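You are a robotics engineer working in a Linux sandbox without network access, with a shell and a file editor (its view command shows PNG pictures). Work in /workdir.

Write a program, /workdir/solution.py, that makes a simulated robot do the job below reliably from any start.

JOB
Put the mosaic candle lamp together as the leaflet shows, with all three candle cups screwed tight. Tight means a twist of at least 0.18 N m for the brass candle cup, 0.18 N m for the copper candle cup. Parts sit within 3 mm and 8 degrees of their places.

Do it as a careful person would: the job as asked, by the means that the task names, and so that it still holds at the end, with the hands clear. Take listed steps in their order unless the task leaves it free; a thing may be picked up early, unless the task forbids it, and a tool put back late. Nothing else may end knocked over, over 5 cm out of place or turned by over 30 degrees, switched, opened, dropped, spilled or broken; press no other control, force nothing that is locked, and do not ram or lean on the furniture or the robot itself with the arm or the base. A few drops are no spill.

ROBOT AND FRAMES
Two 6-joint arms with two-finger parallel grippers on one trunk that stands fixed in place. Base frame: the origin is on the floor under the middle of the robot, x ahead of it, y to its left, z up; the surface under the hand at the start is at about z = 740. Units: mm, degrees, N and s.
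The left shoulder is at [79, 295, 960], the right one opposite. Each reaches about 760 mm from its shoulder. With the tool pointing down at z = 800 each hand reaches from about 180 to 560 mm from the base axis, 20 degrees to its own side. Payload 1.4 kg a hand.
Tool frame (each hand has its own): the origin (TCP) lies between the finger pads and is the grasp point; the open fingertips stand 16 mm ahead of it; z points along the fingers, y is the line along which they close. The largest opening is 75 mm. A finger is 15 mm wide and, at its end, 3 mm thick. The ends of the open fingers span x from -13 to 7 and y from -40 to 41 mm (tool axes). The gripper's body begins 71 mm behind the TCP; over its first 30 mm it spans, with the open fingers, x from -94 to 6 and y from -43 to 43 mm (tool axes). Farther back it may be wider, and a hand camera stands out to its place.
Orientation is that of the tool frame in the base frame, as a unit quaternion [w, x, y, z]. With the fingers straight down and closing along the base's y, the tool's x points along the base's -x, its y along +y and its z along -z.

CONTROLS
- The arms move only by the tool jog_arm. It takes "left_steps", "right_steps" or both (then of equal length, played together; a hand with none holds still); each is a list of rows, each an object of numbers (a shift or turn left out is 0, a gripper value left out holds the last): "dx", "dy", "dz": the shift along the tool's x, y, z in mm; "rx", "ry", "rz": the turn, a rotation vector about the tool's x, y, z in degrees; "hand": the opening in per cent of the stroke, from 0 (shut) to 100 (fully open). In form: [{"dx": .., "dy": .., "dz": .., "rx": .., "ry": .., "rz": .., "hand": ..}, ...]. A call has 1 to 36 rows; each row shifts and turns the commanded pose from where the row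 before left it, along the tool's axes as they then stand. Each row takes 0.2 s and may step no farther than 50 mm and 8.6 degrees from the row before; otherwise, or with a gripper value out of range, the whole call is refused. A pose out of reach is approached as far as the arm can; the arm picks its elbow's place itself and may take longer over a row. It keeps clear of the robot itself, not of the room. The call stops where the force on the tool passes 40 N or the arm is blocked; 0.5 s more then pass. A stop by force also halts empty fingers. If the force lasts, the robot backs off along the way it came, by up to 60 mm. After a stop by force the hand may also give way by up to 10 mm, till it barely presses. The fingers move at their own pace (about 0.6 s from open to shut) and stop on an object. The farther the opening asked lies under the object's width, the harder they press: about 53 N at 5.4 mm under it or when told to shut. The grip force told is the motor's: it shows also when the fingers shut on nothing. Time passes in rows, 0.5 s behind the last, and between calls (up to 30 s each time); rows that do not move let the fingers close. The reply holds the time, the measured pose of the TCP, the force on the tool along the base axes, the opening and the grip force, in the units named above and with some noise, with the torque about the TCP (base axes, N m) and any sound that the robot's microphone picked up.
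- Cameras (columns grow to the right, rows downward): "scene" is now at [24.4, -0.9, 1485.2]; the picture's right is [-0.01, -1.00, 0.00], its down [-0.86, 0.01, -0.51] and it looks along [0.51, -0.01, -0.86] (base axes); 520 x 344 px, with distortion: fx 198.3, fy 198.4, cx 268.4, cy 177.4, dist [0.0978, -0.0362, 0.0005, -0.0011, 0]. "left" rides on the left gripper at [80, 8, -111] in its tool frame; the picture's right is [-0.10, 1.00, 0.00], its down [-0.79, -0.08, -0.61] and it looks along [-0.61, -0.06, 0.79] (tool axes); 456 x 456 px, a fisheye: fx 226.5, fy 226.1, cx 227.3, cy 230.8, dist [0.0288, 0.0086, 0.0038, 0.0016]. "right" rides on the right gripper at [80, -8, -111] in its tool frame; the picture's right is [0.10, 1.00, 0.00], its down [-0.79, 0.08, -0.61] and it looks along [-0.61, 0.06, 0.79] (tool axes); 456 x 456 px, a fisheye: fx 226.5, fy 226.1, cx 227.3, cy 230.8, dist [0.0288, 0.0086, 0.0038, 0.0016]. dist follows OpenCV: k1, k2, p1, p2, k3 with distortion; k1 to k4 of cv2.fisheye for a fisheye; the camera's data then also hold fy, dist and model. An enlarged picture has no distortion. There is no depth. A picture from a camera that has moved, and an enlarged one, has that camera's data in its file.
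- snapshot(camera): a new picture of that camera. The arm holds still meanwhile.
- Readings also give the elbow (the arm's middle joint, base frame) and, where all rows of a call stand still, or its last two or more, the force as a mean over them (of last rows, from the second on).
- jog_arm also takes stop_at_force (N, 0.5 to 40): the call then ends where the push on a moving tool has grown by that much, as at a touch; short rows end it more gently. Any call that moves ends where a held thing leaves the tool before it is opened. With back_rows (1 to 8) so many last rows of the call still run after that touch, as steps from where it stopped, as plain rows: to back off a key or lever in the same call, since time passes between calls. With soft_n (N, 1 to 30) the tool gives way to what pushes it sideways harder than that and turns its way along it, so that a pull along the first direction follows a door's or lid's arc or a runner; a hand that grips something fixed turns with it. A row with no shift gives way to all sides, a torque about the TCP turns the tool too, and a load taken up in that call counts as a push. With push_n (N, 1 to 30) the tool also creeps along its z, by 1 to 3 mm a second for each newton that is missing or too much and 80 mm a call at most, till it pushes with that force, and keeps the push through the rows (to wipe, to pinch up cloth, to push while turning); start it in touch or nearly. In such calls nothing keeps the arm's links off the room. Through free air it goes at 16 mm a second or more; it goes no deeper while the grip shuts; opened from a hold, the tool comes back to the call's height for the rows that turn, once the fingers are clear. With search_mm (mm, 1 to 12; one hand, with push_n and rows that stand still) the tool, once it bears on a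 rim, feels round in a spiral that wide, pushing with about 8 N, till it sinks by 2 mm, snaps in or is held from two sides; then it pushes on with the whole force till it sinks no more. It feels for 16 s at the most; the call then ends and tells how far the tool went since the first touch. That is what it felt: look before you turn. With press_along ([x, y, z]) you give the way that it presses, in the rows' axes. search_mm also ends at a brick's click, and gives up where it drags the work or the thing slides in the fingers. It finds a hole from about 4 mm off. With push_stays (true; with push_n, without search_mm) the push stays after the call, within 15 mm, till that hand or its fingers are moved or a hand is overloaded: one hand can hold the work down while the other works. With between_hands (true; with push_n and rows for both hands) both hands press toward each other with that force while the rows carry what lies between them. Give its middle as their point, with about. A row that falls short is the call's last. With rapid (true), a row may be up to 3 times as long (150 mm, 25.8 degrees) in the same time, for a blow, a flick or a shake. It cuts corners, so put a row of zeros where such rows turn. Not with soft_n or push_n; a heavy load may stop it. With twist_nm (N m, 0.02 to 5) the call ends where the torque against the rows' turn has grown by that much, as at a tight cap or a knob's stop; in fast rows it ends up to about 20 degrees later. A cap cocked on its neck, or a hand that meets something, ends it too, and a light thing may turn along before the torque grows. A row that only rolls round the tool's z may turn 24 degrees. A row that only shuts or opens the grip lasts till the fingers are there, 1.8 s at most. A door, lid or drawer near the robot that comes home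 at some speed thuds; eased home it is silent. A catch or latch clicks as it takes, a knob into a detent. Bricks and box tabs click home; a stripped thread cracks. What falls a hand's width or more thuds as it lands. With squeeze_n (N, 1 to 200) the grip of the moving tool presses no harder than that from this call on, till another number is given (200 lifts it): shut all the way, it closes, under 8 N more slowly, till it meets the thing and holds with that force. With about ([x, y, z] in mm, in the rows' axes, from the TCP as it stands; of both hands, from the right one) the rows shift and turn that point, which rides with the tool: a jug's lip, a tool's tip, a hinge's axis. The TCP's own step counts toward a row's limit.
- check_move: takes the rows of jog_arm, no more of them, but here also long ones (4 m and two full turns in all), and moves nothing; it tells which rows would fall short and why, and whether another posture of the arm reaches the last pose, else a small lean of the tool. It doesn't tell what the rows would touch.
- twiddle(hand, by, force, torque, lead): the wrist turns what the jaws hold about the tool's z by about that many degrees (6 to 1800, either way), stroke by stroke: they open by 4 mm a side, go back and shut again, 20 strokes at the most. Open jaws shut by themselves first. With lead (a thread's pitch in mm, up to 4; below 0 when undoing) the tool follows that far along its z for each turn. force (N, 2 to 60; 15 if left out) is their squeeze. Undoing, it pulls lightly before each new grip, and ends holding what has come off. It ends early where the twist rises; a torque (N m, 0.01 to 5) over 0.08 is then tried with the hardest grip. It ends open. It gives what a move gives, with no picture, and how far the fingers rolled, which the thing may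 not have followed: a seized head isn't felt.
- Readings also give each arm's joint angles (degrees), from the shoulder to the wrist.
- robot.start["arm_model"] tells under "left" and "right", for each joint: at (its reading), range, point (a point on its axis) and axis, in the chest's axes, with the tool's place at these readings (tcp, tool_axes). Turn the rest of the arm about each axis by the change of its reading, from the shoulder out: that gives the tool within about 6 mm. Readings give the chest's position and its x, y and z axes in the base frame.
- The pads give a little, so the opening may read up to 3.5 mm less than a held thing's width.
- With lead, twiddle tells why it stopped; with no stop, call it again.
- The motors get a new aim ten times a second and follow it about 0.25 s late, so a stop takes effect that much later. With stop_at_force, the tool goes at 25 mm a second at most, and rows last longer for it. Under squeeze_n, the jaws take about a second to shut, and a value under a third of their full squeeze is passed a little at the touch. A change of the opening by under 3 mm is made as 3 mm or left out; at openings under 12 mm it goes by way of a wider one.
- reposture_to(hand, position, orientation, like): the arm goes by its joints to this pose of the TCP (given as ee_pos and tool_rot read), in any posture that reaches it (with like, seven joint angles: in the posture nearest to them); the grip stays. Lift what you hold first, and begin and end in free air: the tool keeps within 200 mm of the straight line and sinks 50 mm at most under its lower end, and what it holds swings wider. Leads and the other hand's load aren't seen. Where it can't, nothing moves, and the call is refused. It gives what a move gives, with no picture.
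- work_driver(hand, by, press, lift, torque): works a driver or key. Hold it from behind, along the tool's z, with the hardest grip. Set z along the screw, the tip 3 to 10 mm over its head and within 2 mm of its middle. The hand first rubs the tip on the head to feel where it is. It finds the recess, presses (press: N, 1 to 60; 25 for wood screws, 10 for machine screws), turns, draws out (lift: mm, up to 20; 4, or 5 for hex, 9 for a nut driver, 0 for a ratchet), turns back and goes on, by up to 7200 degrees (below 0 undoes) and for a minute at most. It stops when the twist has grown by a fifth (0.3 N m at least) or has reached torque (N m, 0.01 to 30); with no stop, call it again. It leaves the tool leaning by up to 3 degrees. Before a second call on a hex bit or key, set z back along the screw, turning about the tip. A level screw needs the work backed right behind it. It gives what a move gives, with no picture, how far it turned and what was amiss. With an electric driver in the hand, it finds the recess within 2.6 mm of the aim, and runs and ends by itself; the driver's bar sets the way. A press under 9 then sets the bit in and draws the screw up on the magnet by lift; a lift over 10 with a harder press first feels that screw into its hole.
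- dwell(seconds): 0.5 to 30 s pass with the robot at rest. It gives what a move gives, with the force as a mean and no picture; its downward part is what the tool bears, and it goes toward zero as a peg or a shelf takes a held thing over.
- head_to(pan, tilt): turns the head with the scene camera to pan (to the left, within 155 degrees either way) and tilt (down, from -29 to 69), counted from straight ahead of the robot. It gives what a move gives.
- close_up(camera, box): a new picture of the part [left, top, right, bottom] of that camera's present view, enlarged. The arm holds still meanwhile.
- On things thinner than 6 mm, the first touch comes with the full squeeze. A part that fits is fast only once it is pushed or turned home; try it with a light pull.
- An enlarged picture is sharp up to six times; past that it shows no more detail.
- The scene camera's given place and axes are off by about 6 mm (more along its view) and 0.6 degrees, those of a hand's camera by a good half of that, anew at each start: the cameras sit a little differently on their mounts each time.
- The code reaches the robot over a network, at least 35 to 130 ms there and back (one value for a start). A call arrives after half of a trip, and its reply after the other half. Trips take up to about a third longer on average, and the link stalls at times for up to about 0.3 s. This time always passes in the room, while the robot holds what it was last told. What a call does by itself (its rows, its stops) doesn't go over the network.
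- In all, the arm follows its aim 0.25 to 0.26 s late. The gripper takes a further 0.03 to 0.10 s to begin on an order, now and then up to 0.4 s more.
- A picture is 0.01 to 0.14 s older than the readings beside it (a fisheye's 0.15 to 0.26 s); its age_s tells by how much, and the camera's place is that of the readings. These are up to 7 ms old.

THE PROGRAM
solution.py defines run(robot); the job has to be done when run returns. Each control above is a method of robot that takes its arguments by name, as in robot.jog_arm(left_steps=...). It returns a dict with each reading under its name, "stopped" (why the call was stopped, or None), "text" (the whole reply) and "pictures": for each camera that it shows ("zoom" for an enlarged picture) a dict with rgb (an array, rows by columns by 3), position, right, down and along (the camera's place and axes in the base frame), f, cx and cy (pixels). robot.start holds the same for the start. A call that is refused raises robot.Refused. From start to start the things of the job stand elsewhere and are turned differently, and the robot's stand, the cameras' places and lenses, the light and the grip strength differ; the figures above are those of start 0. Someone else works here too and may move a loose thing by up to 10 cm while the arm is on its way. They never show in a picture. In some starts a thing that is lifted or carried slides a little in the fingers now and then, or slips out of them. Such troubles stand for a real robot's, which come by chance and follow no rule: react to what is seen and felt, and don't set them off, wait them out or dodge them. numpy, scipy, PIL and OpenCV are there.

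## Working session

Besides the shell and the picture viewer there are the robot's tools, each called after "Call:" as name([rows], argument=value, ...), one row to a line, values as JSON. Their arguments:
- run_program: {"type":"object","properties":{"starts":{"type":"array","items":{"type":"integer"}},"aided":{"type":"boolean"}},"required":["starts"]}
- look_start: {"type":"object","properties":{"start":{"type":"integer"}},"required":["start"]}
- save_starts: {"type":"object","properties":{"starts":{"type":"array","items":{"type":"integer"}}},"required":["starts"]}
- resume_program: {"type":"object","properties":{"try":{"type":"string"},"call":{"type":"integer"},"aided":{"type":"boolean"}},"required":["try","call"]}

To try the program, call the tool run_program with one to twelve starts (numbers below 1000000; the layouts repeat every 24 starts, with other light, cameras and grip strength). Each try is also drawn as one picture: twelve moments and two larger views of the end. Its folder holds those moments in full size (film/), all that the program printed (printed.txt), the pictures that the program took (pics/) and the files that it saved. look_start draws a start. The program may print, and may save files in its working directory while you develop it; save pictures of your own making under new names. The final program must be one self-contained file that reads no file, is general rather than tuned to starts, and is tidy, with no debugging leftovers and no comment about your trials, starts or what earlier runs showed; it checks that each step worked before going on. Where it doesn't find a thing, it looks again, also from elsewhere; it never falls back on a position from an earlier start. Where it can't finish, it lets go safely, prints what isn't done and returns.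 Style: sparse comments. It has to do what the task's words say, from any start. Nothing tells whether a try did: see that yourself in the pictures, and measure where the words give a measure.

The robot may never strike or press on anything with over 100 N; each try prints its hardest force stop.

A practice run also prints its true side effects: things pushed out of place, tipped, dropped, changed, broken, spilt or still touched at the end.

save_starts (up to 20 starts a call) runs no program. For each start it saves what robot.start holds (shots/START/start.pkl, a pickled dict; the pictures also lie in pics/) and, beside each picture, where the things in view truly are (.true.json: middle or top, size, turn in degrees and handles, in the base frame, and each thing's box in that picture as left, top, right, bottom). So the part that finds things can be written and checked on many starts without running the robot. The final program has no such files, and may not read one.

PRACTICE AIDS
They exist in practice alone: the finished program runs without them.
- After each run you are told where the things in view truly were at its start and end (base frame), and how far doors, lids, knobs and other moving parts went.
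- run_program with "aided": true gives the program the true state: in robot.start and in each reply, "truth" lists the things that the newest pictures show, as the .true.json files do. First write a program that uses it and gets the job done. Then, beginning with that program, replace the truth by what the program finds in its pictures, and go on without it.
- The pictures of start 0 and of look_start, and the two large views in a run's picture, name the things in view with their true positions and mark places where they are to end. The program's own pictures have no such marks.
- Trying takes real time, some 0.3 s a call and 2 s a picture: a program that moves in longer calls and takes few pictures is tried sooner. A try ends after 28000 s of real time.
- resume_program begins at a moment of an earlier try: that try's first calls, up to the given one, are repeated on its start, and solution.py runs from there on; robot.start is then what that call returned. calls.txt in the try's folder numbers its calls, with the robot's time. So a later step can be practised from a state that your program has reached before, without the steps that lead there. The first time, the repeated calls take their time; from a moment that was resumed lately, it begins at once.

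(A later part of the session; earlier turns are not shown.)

```bash
mkdir -p /workdir/dev; cd /workdir/dev; cat > kin.py <<'E'
import numpy as np
from scipy.spatial.transform import Rotation as Ro
SIDE={'left':1,'right':-1}
LO=np.radians([-148,-88,2,-88,2,-118.]);HI=np.radians([173,118,175,88,178,118.])
def rx(a):
    c,s=np.cos(a),np.sin(a);return np.array([[1,0,0],[0,c,-s],[0,s,c]])
def ry(a):
    c,s=np.cos(a),np.sin(a);return np.array([[c,0,s],[0,1,0],[-s,0,c]])
def rz(a):
    c,s=np.cos(a),np.sin(a);return np.array([[c,-s,0],[s,c,0],[0,0,1]])
RT=np.array([[0,0,1],[0,1,0],[-1,0,0.]])
def fk(h,q,full=False):
    s=SIDE[h]
    p1=np.array([60,300*s,960.]);R1=rz(-s*q[0])
    p2=p1+R1@[20,0,0];R2=R1@ry(q[1])
    p3=p2+R2@[0,0,264];R3=R2@ry(q[2]-np.pi/2)
    p4=p3+R3@[245,0,60];R4=R3@ry(q[3])
    p5=p4+R4@[74,0,0];R5=R4@rz(s*(q[4]-np.pi/2))
    R6=R5@rx(-s*q[5]);R=R6@RT
    p=p5+R@[44,0,166.3]
    if full:
        return p,R,np.array([p1,p2,p3,p4,p5,p5]),np.array([[0,0,-s],R1[:,1],R2[:,1],R3[:,1],s*R4[:,2],-s*R5[:,0]])
    return p,R
def ik(h,p,R):
    """p (...,3), R (...,3,3) -> q (...,6), slack (mm of reach left)"""
    s=SIDE[h]
    z=R[...,2];w=p-44*R[...,0]-166.3*z-np.array([60,300*s,960.])
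    az=np.arctan2(w[...,1],w[...,0]);c,n=np.cos(az),np.sin(az)
    zr=z[...,0]*c+z[...,1]*n;zn=-z[...,0]*n+z[...,1]*c
    pitch=np.arctan2(-z[...,2],zr);yaw=np.arcsin(np.clip(zn,-1,1))
    r=np.hypot(w[...,0],w[...,1])-20-74*np.cos(pitch);u=w[...,2]+74*np.sin(pitch)
    d=np.hypot(r,u);L1,L2=264,np.hypot(245,60)
    bend=np.arccos(np.clip((d*d-L1*L1-L2*L2)/(2*L1*L2),-1,1))
    q2=np.arctan2(r,u)-np.arctan2(L2*np.sin(bend),L1+L2*np.cos(bend))
    q3=bend+np.arctan2(60,245)
    q4=pitch-(q2+q3-np.pi/2)
    up=np.stack([np.sin(pitch)*c,np.sin(pitch)*n,np.cos(pitch)],-1)
    q6=s*np.arctan2(-(R[...,1]*up).sum(-1),-(R[...,0]*up).sum(-1))
    return np.stack([-s*az,q2,q3,q4,np.pi/2+s*yaw,q6],-1),L1+L2-d
def q6(r,h):
    j=r[h+'_joint angles'];return np.radians([j[0],j[1],j[3],j[4],j[5],j[6]])
def quat(q): return Ro.from_quat([q[1],q[2],q[3],q[0]]).as_matrix()
if __name__=='__main__':
    import pickle
    np.set_printoptions(precision=2,suppress=True)
    for s in range(5):
        d=pickle.load(open(f'../shots/{s}/start.pkl','rb'))
        for h in SIDE:
            q=q6(d,h);p,R=fk(h,q)
            print(p-d[h+'_ee_pos'],np.degrees(Ro.from_matrix(R.T@quat(d[h+'_tool_rot'])).as_rotvec()),np.degrees(ik(h,p,R)[0]-q))
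    for k in range(5):
        q=LO+(HI-LO)*(0.3+0.4*np.random.rand(6))
        for h in SIDE: print(np.degrees(ik(h,*fk(h,q))[0]-q))
E
python3 kin.py
cd ..; cat > solution.py <<'E'
import time, os, sys
def show(tag,r):
    print('##',tag,list(r.keys()), list(r.get('pictures',{}).keys()))
    print(r['text'])
def run(robot):
    print(os.getcwd(), os.listdir('.'), os.path.exists('/workdir/dev/kin.py'), sys.version, os.cpu_count())
    print([a for a in dir(robot) if not a.startswith('_')])
    t=time.time()
    r=robot.jog_arm(left_steps=[{'dx':-20}]*3); show('a',r); print(time.time()-t); t=time.time()
    r=robot.jog_arm(left_steps=[{}]); show('b',r); print(time.time()-t); t=time.time()
    r=robot.jog_arm(left_steps=[{}]*3); show('b2',r); print(time.time()-t); t=time.time()
    r=robot.dwell(seconds=0.5); show('c',r); print(time.time()-t); t=time.time()
    r=robot.jog_arm(left_steps=[{'dx':20}]*3); show('d',r); print(time.time()-t); t=time.time()
    r=robot.check_move(left_steps=[{'dx':-400}]); show('e',r); print(time.time()-t); t=time.time()
    r=robot.head_to(pan=10,tilt=50); show('f',r); print(time.time()-t); t=time.time()
    r=robot.snapshot(camera='left'); show('g',r); print(time.time()-t); t=time.time()
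    r=robot.close_up(camera='left',box=[180,180,280,280]); show('g',r); print(time.time()-t); t=time.time()
    print({k:v for k,v in r['pictures']['zoom'].items() if k!='rgb'})
    r=robot.close_up(camera='left',box=[30,30,130,130]); show('g',r); print(time.time()-t); t=time.time()
    print({k:v for k,v in r['pictures']['zoom'].items() if k!='rgb'})
    print(r['truth'], r['taken'])
    r=robot.close_up(camera='left',box=[30,30,230,130]); show('g',r); print(time.time()-t); t=time.time()
    print({k:(v if k!='rgb' else v.shape) for k,v in r['pictures']['zoom'].items()})
E
```

```text
[ 0.12  0.02 -0.27] [-0.02 -0.05 -0.04] [ 0.  0. -0.  0.  0. -0.]
[-0.2   0.04 -0.05] [ 0.   -0.03  0.13] [ 0. -0. -0.  0.  0.  0.]
[0.09 0.18 0.09] [0.   0.07 0.13] [ 0.  0. -0. -0.  0.  0.]
[-0.   -0.11 -0.22] [ 0.07 -0.06  0.04] [ 0. -0.  0. -0.  0.  0.]
[-0.06 -0.25 -0.27] [-0.06  0.01 -0.03] [ 0. -0.  0. -0.  0.  0.]
[-0.02  0.44  0.27] [0.02 0.   0.04] [ 0. -0. -0.  0.  0.  0.]
[ 0.06 -0.03  0.18] [0.09 0.1  0.06] [ 0. -0.  0. -0.  0.  0.]
[0.06 0.31 0.06] [0.01 0.09 0.04] [ 0. -0. -0.  0.  0.  0.]
[0.06 0.13 0.12] [-0.06  0.    0.04] [-0.  0.  0. -0.  0. -0.]
[ 0.05  0.4  -0.17] [ 0.03 -0.02  0.14] [-0. -0.  0. -0.  0. -0.]
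[-0.  0. -0.  0. -0. -0.]
[-0.  0. -0.  0. -0. -0.]
[ 0.  0. -0.  0.  0.  0.]
[ 0.  0. -0.  0.  0.  0.]
[ 0.  0. -0.  0.  0.  0.]
[ 0.  0. -0.  0.  0.  0.]
[ 0.  0. -0.  0.  0.  0.]
[ 0.  0. -0.  0.  0.  0.]
[ 0. -0.  0. -0.  0. -0.]
[ 0. -0.  0. -0.  0. -0.]
```

Call:
run_program(starts=[1], aided=true)

```text
start 1: the program crashed; ended at 7 s after 10 calls; force stops 0; side effects: none; picture: runs/004_start1/film.png
truly, at the start (base frame, mm): lamp foot middle [688.0, -194.0, 826.0], turned -141.0 degrees; brass bell middle [382.0, 365.0, 753.0], turned 95.0 degrees; painted ball middle [362.0, 16.0, 762.0], turned 30.0 degrees; arm bar middle [547.0, -4.0, 752.0], turned -161.0 degrees; brass column middle [503.0, -190.0, 762.0], turned 169.0 degrees; drip pan middle [571.0, 206.0, 746.0], turned -105.0 degrees; short candle middle [477.0, -248.0, 761.0], turned -159.0 degrees; blue mosaic shade middle [660.0, -363.0, 780.0], turned 51.0 degrees; drip pan middle [420.0, 148.0, 746.0], turned -40.0 degrees; short candle middle [656.0, 87.0, 761.0], turned -127.0 degrees; blue mosaic shade middle [333.0, -77.0, 780.0], turned -178.0 degrees; drip pan middle [536.0, 304.0, 746.0], turned 9.0 degrees; short candle middle [489.0, -509.0, 761.0], turned 160.0 degrees; red mosaic shade middle [549.0, -479.0, 780.0], turned -175.0 degrees; brass candle cup middle [531.0, -314.0, 754.0], turned 137.0 degrees; brass candle cup middle [489.0, -408.0, 754.0], turned 119.0 degrees
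truly, at the end (base frame, mm): lamp foot middle [688.0, -194.0, 826.0], turned -141.0 degrees; brass bell middle [382.0, 365.0, 753.0], turned 95.0 degrees; painted ball middle [362.0, 16.0, 762.0], turned 30.0 degrees; arm bar middle [547.0, -4.0, 752.0], turned -161.0 degrees; brass column middle [503.0, -190.0, 762.0], turned 169.0 degrees; drip pan middle [571.0, 206.0, 746.0], turned -105.0 degrees; short candle middle [477.0, -248.0, 761.0], turned -159.0 degrees; blue mosaic shade middle [660.0, -363.0, 780.0], turned 51.0 degrees; drip pan middle [420.0, 148.0, 746.0], turned -40.0 degrees; short candle middle [656.0, 87.0, 761.0], turned -127.0 degrees; blue mosaic shade middle [333.0, -77.0, 780.0], turned -178.0 degrees; drip pan middle [536.0, 304.0, 746.0], turned 9.0 degrees; short candle middle [489.0, -509.0, 761.0], turned 160.0 degrees; red mosaic shade middle [549.0, -479.0, 780.0], turned -175.0 degrees; brass candle cup middle [531.0, -314.0, 754.0], turned 137.0 degrees; brass candle cup middle [489.0, -408.0, 754.0], turned 119.0 degrees
5.0 mm and 0.0 degrees; no clear posture reaches the last pose from here)
0.5015294551849365
## f ['stopped', 'text', 'time', 'left_ee_pos', 'left_tool_rot', 'left_wrist_force', 'left_ft_torque', 'left_finger_gap', 'left_grip_force', 'left_joint angles', 'left_elbow', 'right_ee_pos', 'right_tool_rot', 'right_wrist_force', 'right_ft_torque', 'right_finger_gap', 'right_grip_force', 'right_joint angles', 'right_elbow', 'chest position', 'chest axes', 'head pan, tilt', 'truth', 'pictures'] []
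time: 6.5
left_ee_pos: [300.5, 381.6, 961.1]
left_tool_rot: [-0.01, -0.011, 1.0, 0.002]
left_wrist_force: [1.8, 0.7, 1.0]
left_ft_torque: [-0.01, 0.03, 0.02]
left_finger_gap: 75.0
left_grip_force: 0.0
left_joint angles: [-15.9, 6.4, 0.0, 102.4, 72.3, 90.5, -14.7]
left_elbow: [107.1, 312.9, 1222.1]
right_ee_pos: [268.3, -290.3, 963.4]
right_tool_rot: [0.003, -0.004, 1.0, 0.003]
right_wrist_force: [0.1, 0.0, 0.3]
right_ft_torque: [-0.02, -0.02, 0.01]
right_finger_gap: 75.0
right_grip_force: 0.0
right_joint angles: [2.0, -4.4, 0.0, 112.6, 71.5, 89.6, 1.5]
right_elbow: [60.0, -300.2, 1222.9]
chest position: [-0.2, -0.2, 960.0]
chest axes: [[1.0, 0.0, 0.0], [0.0, 1.0, 0.0], [0.0, 0.0, 1.0]]
head pan, tilt: [9.9, 50.0]
0.42932820320129395
## g ['stopped', 'text', 'taken', 'truth', 'pictures'] ['left']
taken
0.943422794342041
## g ['stopped', 'text', '4.41 times; it has an f, cx and cy of its own', 'truth', 'pictures'] ['zoom']
4.41 times; it has an f, cx and cy of its own
0.5238709449768066
{'position': array([ 222.8,  386.6, 1073.7]), 'right': array([0.0761, 0.9971, 0.0015]), 'down': array([ 0.8009, -0.0621,  0.5957]), 'along': array([ 0.594 , -0.0441, -0.8033]), 'f': 998.9, 'cx': 215.1, 'cy': 231.7, 'age_s': 0.203}
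## g ['stopped', 'text', '1.21 times; it has an f, cx and cy of its own', 'truth', 'pictures'] ['zoom']
1.21 times; it has an f, cx and cy of its own
0.5408890247344971
{'position': array([ 222.8,  386.6, 1073.7]), 'right': array([0.0761, 0.9971, 0.0015]), 'down': array([ 0.8009, -0.0621,  0.5957]), 'along': array([ 0.594 , -0.0441, -0.8033]), 'f': 275.0, 'cx': 589.5, 'cy': 589.5, 'age_s': 0.219}
Traceback (most recent call last):
  File "solution.py", line 21, in run
    print(r['truth'], r['taken'])
                      ~^^^^^^^^^
KeyError: 'taken'
```

```bash
cd /workdir; grep -v -E "^(right_|chest|head|left_elbow|left_grip|left_finger)" runs/004_start1/printed.txt | cut -c1-260 | head -70; ls runs/004_start1/pics
```

```text
/workdir/runs/004_start1 ['.link', 'solution.py', 'printed.txt', 'pics'] True 3.13.15 (main, Aug  5 2026, 12:25:43) [GCC 15.3.0] 2
['Refused', 'start']
## a ['stopped', 'text', 'time', 'left_ee_pos', 'left_tool_rot', 'left_wrist_force', 'left_ft_torque', 'left_finger_gap', 'left_grip_force', 'left_joint angles', 'left_elbow', 'right_ee_pos', 'right_tool_rot', 'right_wrist_force', 'right_ft_torque', 'right_fin
time: 1.2
left_ee_pos: [362.7, 384.8, 959.9]
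left_tool_rot: [0.001, 0.001, 1.0, 0.004]
left_wrist_force: [-0.7, -0.5, -0.6]
left_ft_torque: [0.03, -0.05, -0.01]
left_joint angles: [-13.5, 18.6, 0.0, 87.5, 73.7, 90.5, -13.6]
left joints allow a turn about the tool's z of: [110.0, -140.0]
0.571096658706665
## b ['stopped', 'text', 'time', 'left_ee_pos', 'left_tool_rot', 'left_wrist_force', 'left_mean force', 'left_ft_torque', 'left_finger_gap', 'left_grip_force', 'left_joint angles', 'left_elbow', 'right_ee_pos', 'right_tool_rot', 'right_wrist_force', 'right_mea
time: 1.9
left_ee_pos: [361.5, 384.3, 960.1]
left_tool_rot: [-0.003, -0.001, 1.0, 0.003]
left_wrist_force: [-1.7, -0.3, -1.1]
left_mean force: [-2.35, -0.44, -1.18]
left_ft_torque: [0.04, -0.05, 0.0]
left_joint angles: [-13.5, 18.6, 0.0, 87.4, 74.1, 90.5, -13.4]
left joints allow a turn about the tool's z of: [110.0, -140.0]
0.3269062042236328
## b2 ['stopped', 'text', 'time', 'left_ee_pos', 'left_tool_rot', 'left_wrist_force', 'left_mean force', 'left_ft_torque', 'left_finger_gap', 'left_grip_force', 'left_joint angles', 'left_elbow', 'right_ee_pos', 'right_tool_rot', 'right_wrist_force', 'right_me
time: 3.1
left_ee_pos: [361.6, 384.3, 960.1]
left_tool_rot: [-0.003, -0.001, 1.0, 0.003]
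left_wrist_force: [-3.1, 0.0, -0.7]
left_mean force: [-2.14, -0.55, -0.67]
left_ft_torque: [-0.02, 0.0, -0.04]
left_joint angles: [-13.5, 18.6, 0.0, 87.4, 74.1, 90.5, -13.4]
left joints allow a turn about the tool's z of: [110.0, -140.0]
0.43891406059265137
## c ['stopped', 'text', 'time', 'left_ee_pos', 'left_tool_rot', 'left_wrist_force', 'left_mean force', 'left_ft_torque', 'left_finger_gap', 'left_grip_force', 'left_joint angles', 'left_elbow', 'right_ee_pos', 'right_tool_rot', 'right_wrist_force', 'right_mea
time: 4.2
left_ee_pos: [361.7, 384.3, 960.1]
left_tool_rot: [-0.003, -0.001, 1.0, 0.003]
left_wrist_force: [-1.9, -0.9, -1.0]
left_mean force: [-2.31, -0.43, -0.85]
left_ft_torque: [0.02, -0.02, -0.05]
left_joint angles: [-13.5, 18.6, 0.0, 87.4, 74.1, 90.5, -13.4]
0.3872063159942627
## d ['stopped', 'text', 'time', 'left_ee_pos', 'left_tool_rot', 'left_wrist_force', 'left_ft_torque', 'left_finger_gap', 'left_grip_force', 'left_joint angles', 'left_elbow', 'right_ee_pos', 'right_tool_rot', 'right_wrist_force', 'right_ft_torque', 'right_fin
time: 5.3
left_ee_pos: [299.6, 381.1, 961.5]
left_tool_rot: [-0.013, -0.011, 1.0, 0.001]
left_wrist_force: [2.0, 0.3, -0.2]
left_ft_torque: [-0.04, 0.03, 0.0]
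left_joint angles: [-15.9, 6.5, 0.0, 102.2, 72.7, 90.5, -14.5]
left joints allow a turn about the tool's z of: [100.0, -140.0]
0.4855062961578369
## e ['stopped', 'text', 'left hand would fall short', 'truth', 'pictures'] []
left hand would fall short: row 1 (row 1: joint 4 at its end (1 is at the shoulder); short by 245.0 mm and 0.0 degrees; no clear posture reaches the last pose from here)
0.5015294551849365
## f ['stopped', 'text', 'time', 'left_ee_pos', 'left_tool_rot', 'left_wrist_force', 'left_ft_torque', 'left_finger_gap', 'left_grip_force', 'left_joint angles', 'left_elbow', 'right_ee_pos', 'right_tool_rot', 'right_wrist_force', 'right_ft_torque', 'right_fin
time: 6.5
left_ee_pos: [300.5, 381.6, 961.1]
left_tool_rot: [-0.01, -0.011, 1.0, 0.002]
left_wrist_force: [1.8, 0.7, 1.0]
left_ft_torque: [-0.01, 0.03, 0.02]
left_joint angles: [-15.9, 6.4, 0.0, 102.4, 72.3, 90.5, -14.7]
0.42932820320129395
## g ['stopped', 'text', 'taken', 'truth', 'pictures'] ['left']
taken
0.943422794342041
## g ['stopped', 'text', '4.41 times; it has an f, cx and cy of its own', 'truth', 'pictures'] ['zoom']
4.41 times; it has an f, cx and cy of its own
0.5238709449768066
{'position': array([ 222.8,  386.6, 1073.7]), 'right': array([0.0761, 0.9971, 0.0015]), 'down': array([ 0.8009, -0.0621,  0.5957]), 'along': array([ 0.594 , -0.0441, -0.8033]), 'f': 998.9, 'cx': 215.1, 'cy': 231.7, 'age_s': 0.203}
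## g ['stopped', 'text', '1.21 times; it has an f, cx and cy of its own', 'truth', 'pictures'] ['zoom']
1.21 times; it has an f, cx and cy of its own
0.5408890247344971
000_left.json
000_left.png
000_right.json
000_right.png
000_scene.json
000_scene.png
009_left.json
009_left.png
010_zoom.json
010_zoom.png
011_zoom.json
011_zoom.png
```

```bash
cd /workdir/dev; cat > rig.py <<'E'
import numpy as np, pickle, cv2
from kin import *
np.set_printoptions(precision=2,suppress=True,linewidth=170)
def unit(v): v=np.asarray(v,float);return v/np.linalg.norm(v)
def cam_in_tool(h):
    s=SIDE[h]
    right=unit([-0.1*s,0.995,0]);along=unit([-0.61,-0.0612*s,0.79]);along=unit(along-right*(along@right))
    return np.array([80,8*s,-111.]),np.c_[right,np.cross(along,right),along]
def rv(R): return Ro.from_matrix(R).as_rotvec()
def ex(v): return Ro.from_rotvec(v).as_matrix()
DOWN=np.diag([-1.,1,-1])
class Rig:
    def __init__(s,robot):
        s.robot=robot;s.r=robot.start;s.log=[('start',{},robot.start)];s.n=0
    def call(s,name,**k):
        r=getattr(s.robot,name)(**k);s.n+=1
        if 'left_ee_pos' in r: s.r=r
        s.log.append((name,k,r))
        if r.get('stopped'): print(s.n,name,'STOPPED',r['stopped'])
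        return r
    def save(s): pickle.dump(s.log,open('log.pkl','wb'))
    def pose(s,h): return np.array(s.r[h+'_ee_pos']),quat(s.r[h+'_tool_rot'])
    def rows(s,p0,R0,poses):
        out=[]
        for p,R in poses:
            d=R0.T@(p-p0);w=np.degrees(rv(R0.T@R))
            out.append(dict(zip(('dx','dy','dz','rx','ry','rz'),map(float,np.r_[d,w]))));p0,R0=p,R
        return out
    def play(s,h,rows,**k):
        for i in range(0,len(rows),36): r=s.call('jog_arm',**{h+'_steps':rows[i:i+36]},**k)
        return r
    def line(s,h,p,R=None,step=30,hand=None,**k):
        p0,R0=s.pose(h);R=R0 if R is None else R;p=np.asarray(p,float)
        w=rv(R0.T@R);n=int(max(1,np.ceil(np.linalg.norm(p-p0)/step),np.ceil(np.degrees(np.linalg.norm(w))/8)))
        rows=s.rows(p0,R0,[(p0+(p-p0)*t,R0@ex(w*t)) for t in np.arange(1,n+1)/n])
        if hand is not None: rows[0]['hand']=hand
        return s.play(h,rows,**k)
    def joint(s,h,p,R):
        q0=ik(h,*s.pose(h))[0];q1,sl=ik(h,np.asarray(p,float),R)
        assert sl>0 and (q1>LO).all() and (q1<HI).all(),(np.degrees(q1),sl)
        n=1
        while True:
            ps=[fk(h,q0+(q1-q0)*t) for t in np.arange(1,n+1)/n]
            rows=s.rows(*fk(h,q0),ps)
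            if all(np.linalg.norm([r['dx'],r['dy'],r['dz']])<40 and np.linalg.norm([r['rx'],r['ry'],r['rz']])<8.4 for r in rows): break
            n+=1
        return s.play(h,rows)
    def go(s,h,p,R):
        s.joint(h,p,R);s.line(h,p,R)
    def grip(s,h,v,**k): return s.call('jog_arm',**{h+'_steps':[{'hand':v}]},**k)
    def zoom(s,cam,box): return s.call('close_up',camera=cam,box=[int(b) for b in box])['pictures']['zoom']
    def snap(s,cam): return s.call('snapshot',camera=cam)['pictures'][cam]
    def cam(s,h):
        p,R=s.pose(h);c,C=cam_in_tool(h);return p+R@c,R@C
    def zoom_at(s,h,X,half):
        c,C=s.cam(h);v=C.T@(np.asarray(X)-c);th=np.arctan2(np.hypot(v[0],v[1]),v[2])
        uv=np.array([227.3,230.8])+226.5*th*v[:2]/np.hypot(v[0],v[1])
        return s.zoom(h,[uv[0]-half,uv[1]-half,uv[0]+half,uv[1]+half])
def tool_R(yaw,tilt):
    return rz(np.radians(yaw))@ry(-np.radians(tilt))@DOWN
def ok(h,p,R,m=3):
    q,sl=ik(h,np.asarray(p,float),R);return sl>2 and (q>LO+np.radians(m)).all() and (q<HI-np.radians(m)).all()
E
cd ..; cat > solution.py <<'E'
import sys; sys.path.insert(0,'/workdir/dev')
from rig import *
def run(robot):
    g=Rig(robot)
    try:
        th={}
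        for t in robot.start['truth']: print(t['name'],t['centre'])
        g.call('head_to',pan=0,tilt=60)
        # gripper shape: show the left hand side-on
        g.go('right',[330,-330,1000],DOWN)
        g.go('left',[380,250,1050],tool_R(-90,0)); print(g.pose('left'))
        g.zoom('scene',[80,40,260,200]);g.snap('scene')
        g.go('right',[330,-100,1100],tool_R(75,50)); g.snap('right');g.zoom('right',[130,100,330,300])
        g.go('left',[330,150,1050],tool_R(0,0)); g.snap('right');g.zoom('right',[130,100,330,300])
        g.go('right',[330,-330,1000],DOWN)
        # foot
        F=np.array([365,64,740.])
        g.go('left',[365,190,1000],tool_R(-90,20))
        g.zoom_at('left',F+[0,0,170],38);g.zoom_at('left',F+[0,0,100],38);g.zoom_at('left',F+[0,0,20],70)
        g.go('left',[365,150,940],tool_R(-90,40))
        g.snap('left');g.zoom_at('left',F+[0,0,160],38);g.zoom_at('left',F+[0,0,100],38);g.zoom_at('left',F+[0,0,20],70)
        g.go('left',[365,200,1000],tool_R(-90,0))
        g.go('left',[365,30,960],tool_R(-90,-15))
        g.snap('left');g.zoom_at('left',F+[0,0,160],38);g.zoom_at('left',F+[0,0,20],90)
    finally: g.save()
E
cd dev; python3 -c "
from rig import *
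print(ok('left',[380,250,1050],tool_R(-90,0)),ok('right',[330,-100,1100],tool_R(75,50)),ok('left',[330,150,1050],tool_R(0,0)),ok('left',[365,190,1000],tool_R(-90,20)),ok('left',[365,150,940],tool_R(-90,40)),ok('left',[365,200,1000],tool_R(-90,0)),ok('left',[365,30,960],tool_R(-90,-15)))
"
```

```text
False True False True True True False
```

```bash
cd /workdir/dev; cat >> rig.py <<'E'
GP=np.array([[0,-40,16],[0,40,16],[-94,-43,-71],[-94,43,-71],[6,43,-71],[6,-43,-71],[105,30,-100],[105,-30,-100],[70,30,-90],[70,-30,-90],[-80,0,-166],[-10,0,-166.]])
def view(h,X,dist,elev,zmin=835,azim=None,off=(15,20,25,30,35),avoid=None):
    """tool pose whose camera sees X from about that elevation"""
    best=None;c,C=cam_in_tool(h)
    for yaw in range(-180,180,10):
        for tilt in range(-50,91,5):
            R=tool_R(yaw,tilt)
            for o in off:
                d=R@C@[0,-np.sin(np.radians(o)),np.cos(np.radians(o))]
                e=np.degrees(np.arcsin(-d[2]))
                p=np.asarray(X)-dist*d-R@c
                cost=abs(e-elev)+0.1*o
                if azim is not None: cost+=0.5*abs((np.degrees(np.arctan2(d[1],d[0]))-azim+180)%360-180)
                if best is not None and cost>=best[0]: continue
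                G=p+GP@R.T
                if G[:,2].min()<zmin or not ok(h,p,R,5): continue
                if avoid is not None and ((np.linalg.norm(G[:,:2]-avoid[:2],axis=1)<70)&(G[:,2]<935)).any(): continue
                best=(cost,p,R,yaw,tilt,o,e)
    return best
E
python3 -c "
from rig import *
import json
F=np.array([365,64,740.])
for nm,h,X,dist,el,z in [('rod','left',F+[0,0,160],170,10,850),('rod','left',F+[0,0,100],200,20,850),('foot','left',F+[0,0,20],220,20,800),('rodtop','left',F+[0,0,170],170,85,935),
 ('bar','left',[420,420,750],200,85,780),('bar','left',[420,420,750],200,20,770),('pan','left',[447,292,746],170,85,780),('pan','left',[447,292,746],200,25,770),('bell','right',[394,-120,753],170,85,790),('bell','right',[394,-120,753],200,20,790),('shade','right',[273,-326,780],200,20,790)]:
    b=view(h,X,dist,el,z,avoid=F);print(nm,None if b is None else (b[1],b[3:]))
"
```

```text
rod (array([372.6 ,  93.06, 949.9 ]), (-110, 60, 20, np.float64(12.265374376979015)))
rod (array([372.68, 105.63, 945.21]), (-110, 60, 35, np.float64(27.201246426975874)))
foot (array([287.14,  51.56, 820.4 ]), (-170, -45, 20, np.float64(62.67682540604098)))
rodtop (array([326.03,  52.79, 951.8 ]), (-160, -15, 20, np.float64(86.75703775889009)))
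bar (array([410.27, 394.  , 817.96]), (-110, -20, 15, np.float64(86.49624501223539)))
bar (array([394.86, 463.06, 803.88]), (-60, 45, 15, np.float64(22.272583685765706)))
pan (array([402.92, 248.32, 798.24]), (-130, -5, 30, np.float64(87.11901786568039)))
pan (array([446.75, 336.97, 804.02]), (-90, 40, 15, np.float64(27.268018690154623)))
bell (array([ 388.61, -191.86,  811.8 ]), (-100, 0, 35, np.float64(87.18752602967989)))
bell (array([355.96, -87.76, 806.88]), (-40, 45, 15, np.float64(22.272583685765706)))
shade (array([ 256.18, -279.06,  833.88]), (-70, 45, 15, np.float64(22.272583685765706)))
```

```bash
cd /workdir; cat > solution.py <<'E'
import sys; sys.path.insert(0,'/workdir/dev')
from rig import *
def run(robot):
    g=Rig(robot)
    F=np.array([365,64,740.])
    def see(nm,h,X,dist,el,z,size,**k):
        b=view(h,X,dist,el,z,avoid=F,**k)
        p,R=b[1:3]
        p0,R0=g.pose(h)
        def up(p,R):
            for z in (1040,1020,1000,980,960,940,920,900):
                q=np.r_[p[:2],max(p[2],z)]
                if ok(h,q,R): return q
            return p
        g.line(h,up(p0,R0),R0);g.joint(h,up(p,R),R);g.line(h,p,R);g.line(h,p,R)
        g.zoom_at(h,X,max(38,226*size/dist));print(nm,g.n,b[3:])
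    try:
        g.call('head_to',pan=0,tilt=60)
        g.go('right',[330,-330,1000],DOWN)
        see('rod','left',F+[0,0,155],170,10,850,30);g.snap('scene');g.zoom('scene',[100,60,280,220])
        see('rod','left',F+[0,0,100],200,20,850,40)
        see('foot','left',F+[0,0,50],300,25,850,110)
        see('rodtop','left',F+[0,0,170],170,85,935,35)
        see('bar','left',[420,420,750],200,85,780,130);g.zoom_at('left',[420,420,750],38);g.zoom_at('left',[420-93,420+18,750],38)
        see('bar','left',[420,420,750],200,20,770,130);g.zoom_at('left',[420,420,750],38);g.zoom_at('left',[420-93,420+18,750],38)
        see('pan','left',[447,292,746],170,85,780,50)
        see('pan','left',[447,292,746],200,25,770,50)
        see('ball','left',[577,135,762],170,80,790,45)
        see('ball','left',[577,135,762],200,20,790,45)
        g.line('left',g.pose('left')[0]*[1,1,0]+[0,0,980]);g.go('left',[330,400,1000],DOWN)
        for nm,X,sz in [('bell',[394,-120,753],40),('column',[503,-72,762],40),('cup',[474,-143,754],40),('candle',[445,-370,761],40),('shade',[273,-326,780],60)]:
            see(nm,'right',X,180,85,800 if nm!='shade' else 835,sz)
            see(nm,'right',X,200,20,800,sz)
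    finally: g.save()
E
```

```text
(no output)
```

Call:
run_program(starts=[3], aided=true)

```text
start 3: the program ran to its end; ended at 147 s after 112 calls; force stops 0; side effects: none; picture: runs/005_start3/film.png
truly, at the start (base frame, mm): lamp foot middle [365.0, 64.0, 826.0], turned -66.0 degrees; brass bell middle [394.0, -120.0, 753.0], turned 3.0 degrees; painted ball middle [577.0, 135.0, 762.0], turned -16.0 degrees; arm bar middle [420.0, 420.0, 752.0], turned 169.0 degrees; brass column middle [503.0, -72.0, 762.0], turned -124.0 degrees; drip pan middle [550.0, 303.0, 746.0], turned -149.0 degrees; short candle middle [649.0, -326.0, 761.0], turned -90.0 degrees; blue mosaic shade middle [686.0, -25.0, 780.0], turned 2.0 degrees; drip pan middle [447.0, 292.0, 746.0], turned 169.0 degrees; short candle middle [445.0, -370.0, 761.0], turned -3.0 degrees; blue mosaic shade middle [511.0, -233.0, 780.0], turned -2.0 degrees; drip pan middle [643.0, 308.0, 746.0], turned 176.0 degrees; short candle middle [495.0, 27.0, 761.0], turned -115.0 degrees; red mosaic shade middle [273.0, -326.0, 780.0], turned -57.0 degrees; brass candle cup middle [634.0, 45.0, 754.0], turned 88.0 degrees; brass candle cup middle [474.0, -143.0, 754.0], turned -166.0 degrees
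truly, at the end (base frame, mm): lamp foot middle [365.0, 64.0, 826.0], turned -66.0 degrees; brass bell middle [394.0, -120.0, 753.0], turned 3.0 degrees; painted ball middle [577.0, 135.0, 762.0], turned -16.0 degrees; arm bar middle [420.0, 420.0, 752.0], turned 169.0 degrees; brass column middle [503.0, -72.0, 762.0], turned -124.0 degrees; drip pan middle [550.0, 303.0, 746.0], turned -149.0 degrees; short candle middle [649.0, -326.0, 761.0], turned -90.0 degrees; blue mosaic shade middle [686.0, -25.0, 780.0], turned 2.0 degrees; drip pan middle [447.0, 292.0, 746.0], turned 169.0 degrees; short candle middle [445.0, -370.0, 761.0], turned -3.0 degrees; blue mosaic shade middle [518.0, -231.0, 780.0], turned -10.0 degrees; drip pan middle [643.0, 308.0, 746.0], turned 176.0 degrees; short candle middle [495.0, 27.0, 761.0], turned -115.0 degrees; red mosaic shade middle [273.0, -326.0, 780.0], turned -57.0 degrees; brass candle cup middle [634.0, 45.0, 754.0], turned 88.0 degrees; brass candle cup middle [474.0, -143.0, 754.0], turned -166.0 degrees
rod 8 (-110, 60, 20, np.float64(12.265374376979015))
rod 15 (-110, 60, 35, np.float64(27.201246426975874))
foot 20 (-110, 40, 15, np.float64(27.268018690154623))
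rodtop 25 (-160, -15, 20, np.float64(86.75703775889009))
bar 30 (-110, -20, 15, np.float64(86.49624501223539))
bar 37 (-60, 45, 15, np.float64(22.272583685765706))
pan 44 (-130, -5, 30, np.float64(87.11901786568039))
pan 49 (-90, 40, 15, np.float64(27.268018690154623))
ball 54 (-140, -10, 20, np.float64(82.07608669764096))
ball 59 (-90, 45, 15, np.float64(22.272583685765706))
bell 67 (-100, 0, 35, np.float64(87.18752602967989))
bell 72 (-40, 50, 20, np.float64(22.260225683220362))
column 77 (-90, -10, 25, np.float64(86.97050184702623))
column 82 (-10, 45, 15, np.float64(22.272583685765706))
cup 87 (-100, -5, 30, np.float64(87.11901786568039))
cup 92 (-30, 50, 20, np.float64(22.260225683220362))
candle 97 (-140, -10, 25, np.float64(86.97050184702623))
candle 102 (-90, 45, 15, np.float64(22.272583685765706))
shade 107 (-140, 5, 35, np.float64(82.19656646779377))
shade 112 (-70, 45, 15, np.float64(22.272583685765706))
```

```bash
cd /workdir; cat > dev/mont.py <<'E'
import sys,glob,os
from PIL import Image,ImageDraw
def mont(files,out='/tmp/a.png',cols=4,size=456):
    rows=(len(files)+cols-1)//cols
    W=Image.new('RGB',(cols*size,rows*size))
    for k,f in enumerate(files):
        i=Image.open(f).convert('RGB');sc=size/max(i.size);i=i.resize((int(i.size[0]*sc),int(i.size[1]*sc)),Image.LANCZOS)
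        ImageDraw.Draw(i).text((3,3),os.path.basename(f),fill=(255,255,0))
        W.paste(i,((k%cols)*size,(k//cols)*size))
    W.save(out)
if __name__=='__main__':
    mont(sys.argv[4:],sys.argv[1],int(sys.argv[2]),int(sys.argv[3]))
E
F=$(ls runs/005_start3/pics/*.png | grep -v 000_); python3 dev/mont.py /tmp/a.png 4 456 $(echo $F | cut -d' ' -f1-12);  python3 dev/mont.py /tmp/b.png 5 400 $(echo $F | cut -d' ' -f13-30)
```

```text
(no output)
```

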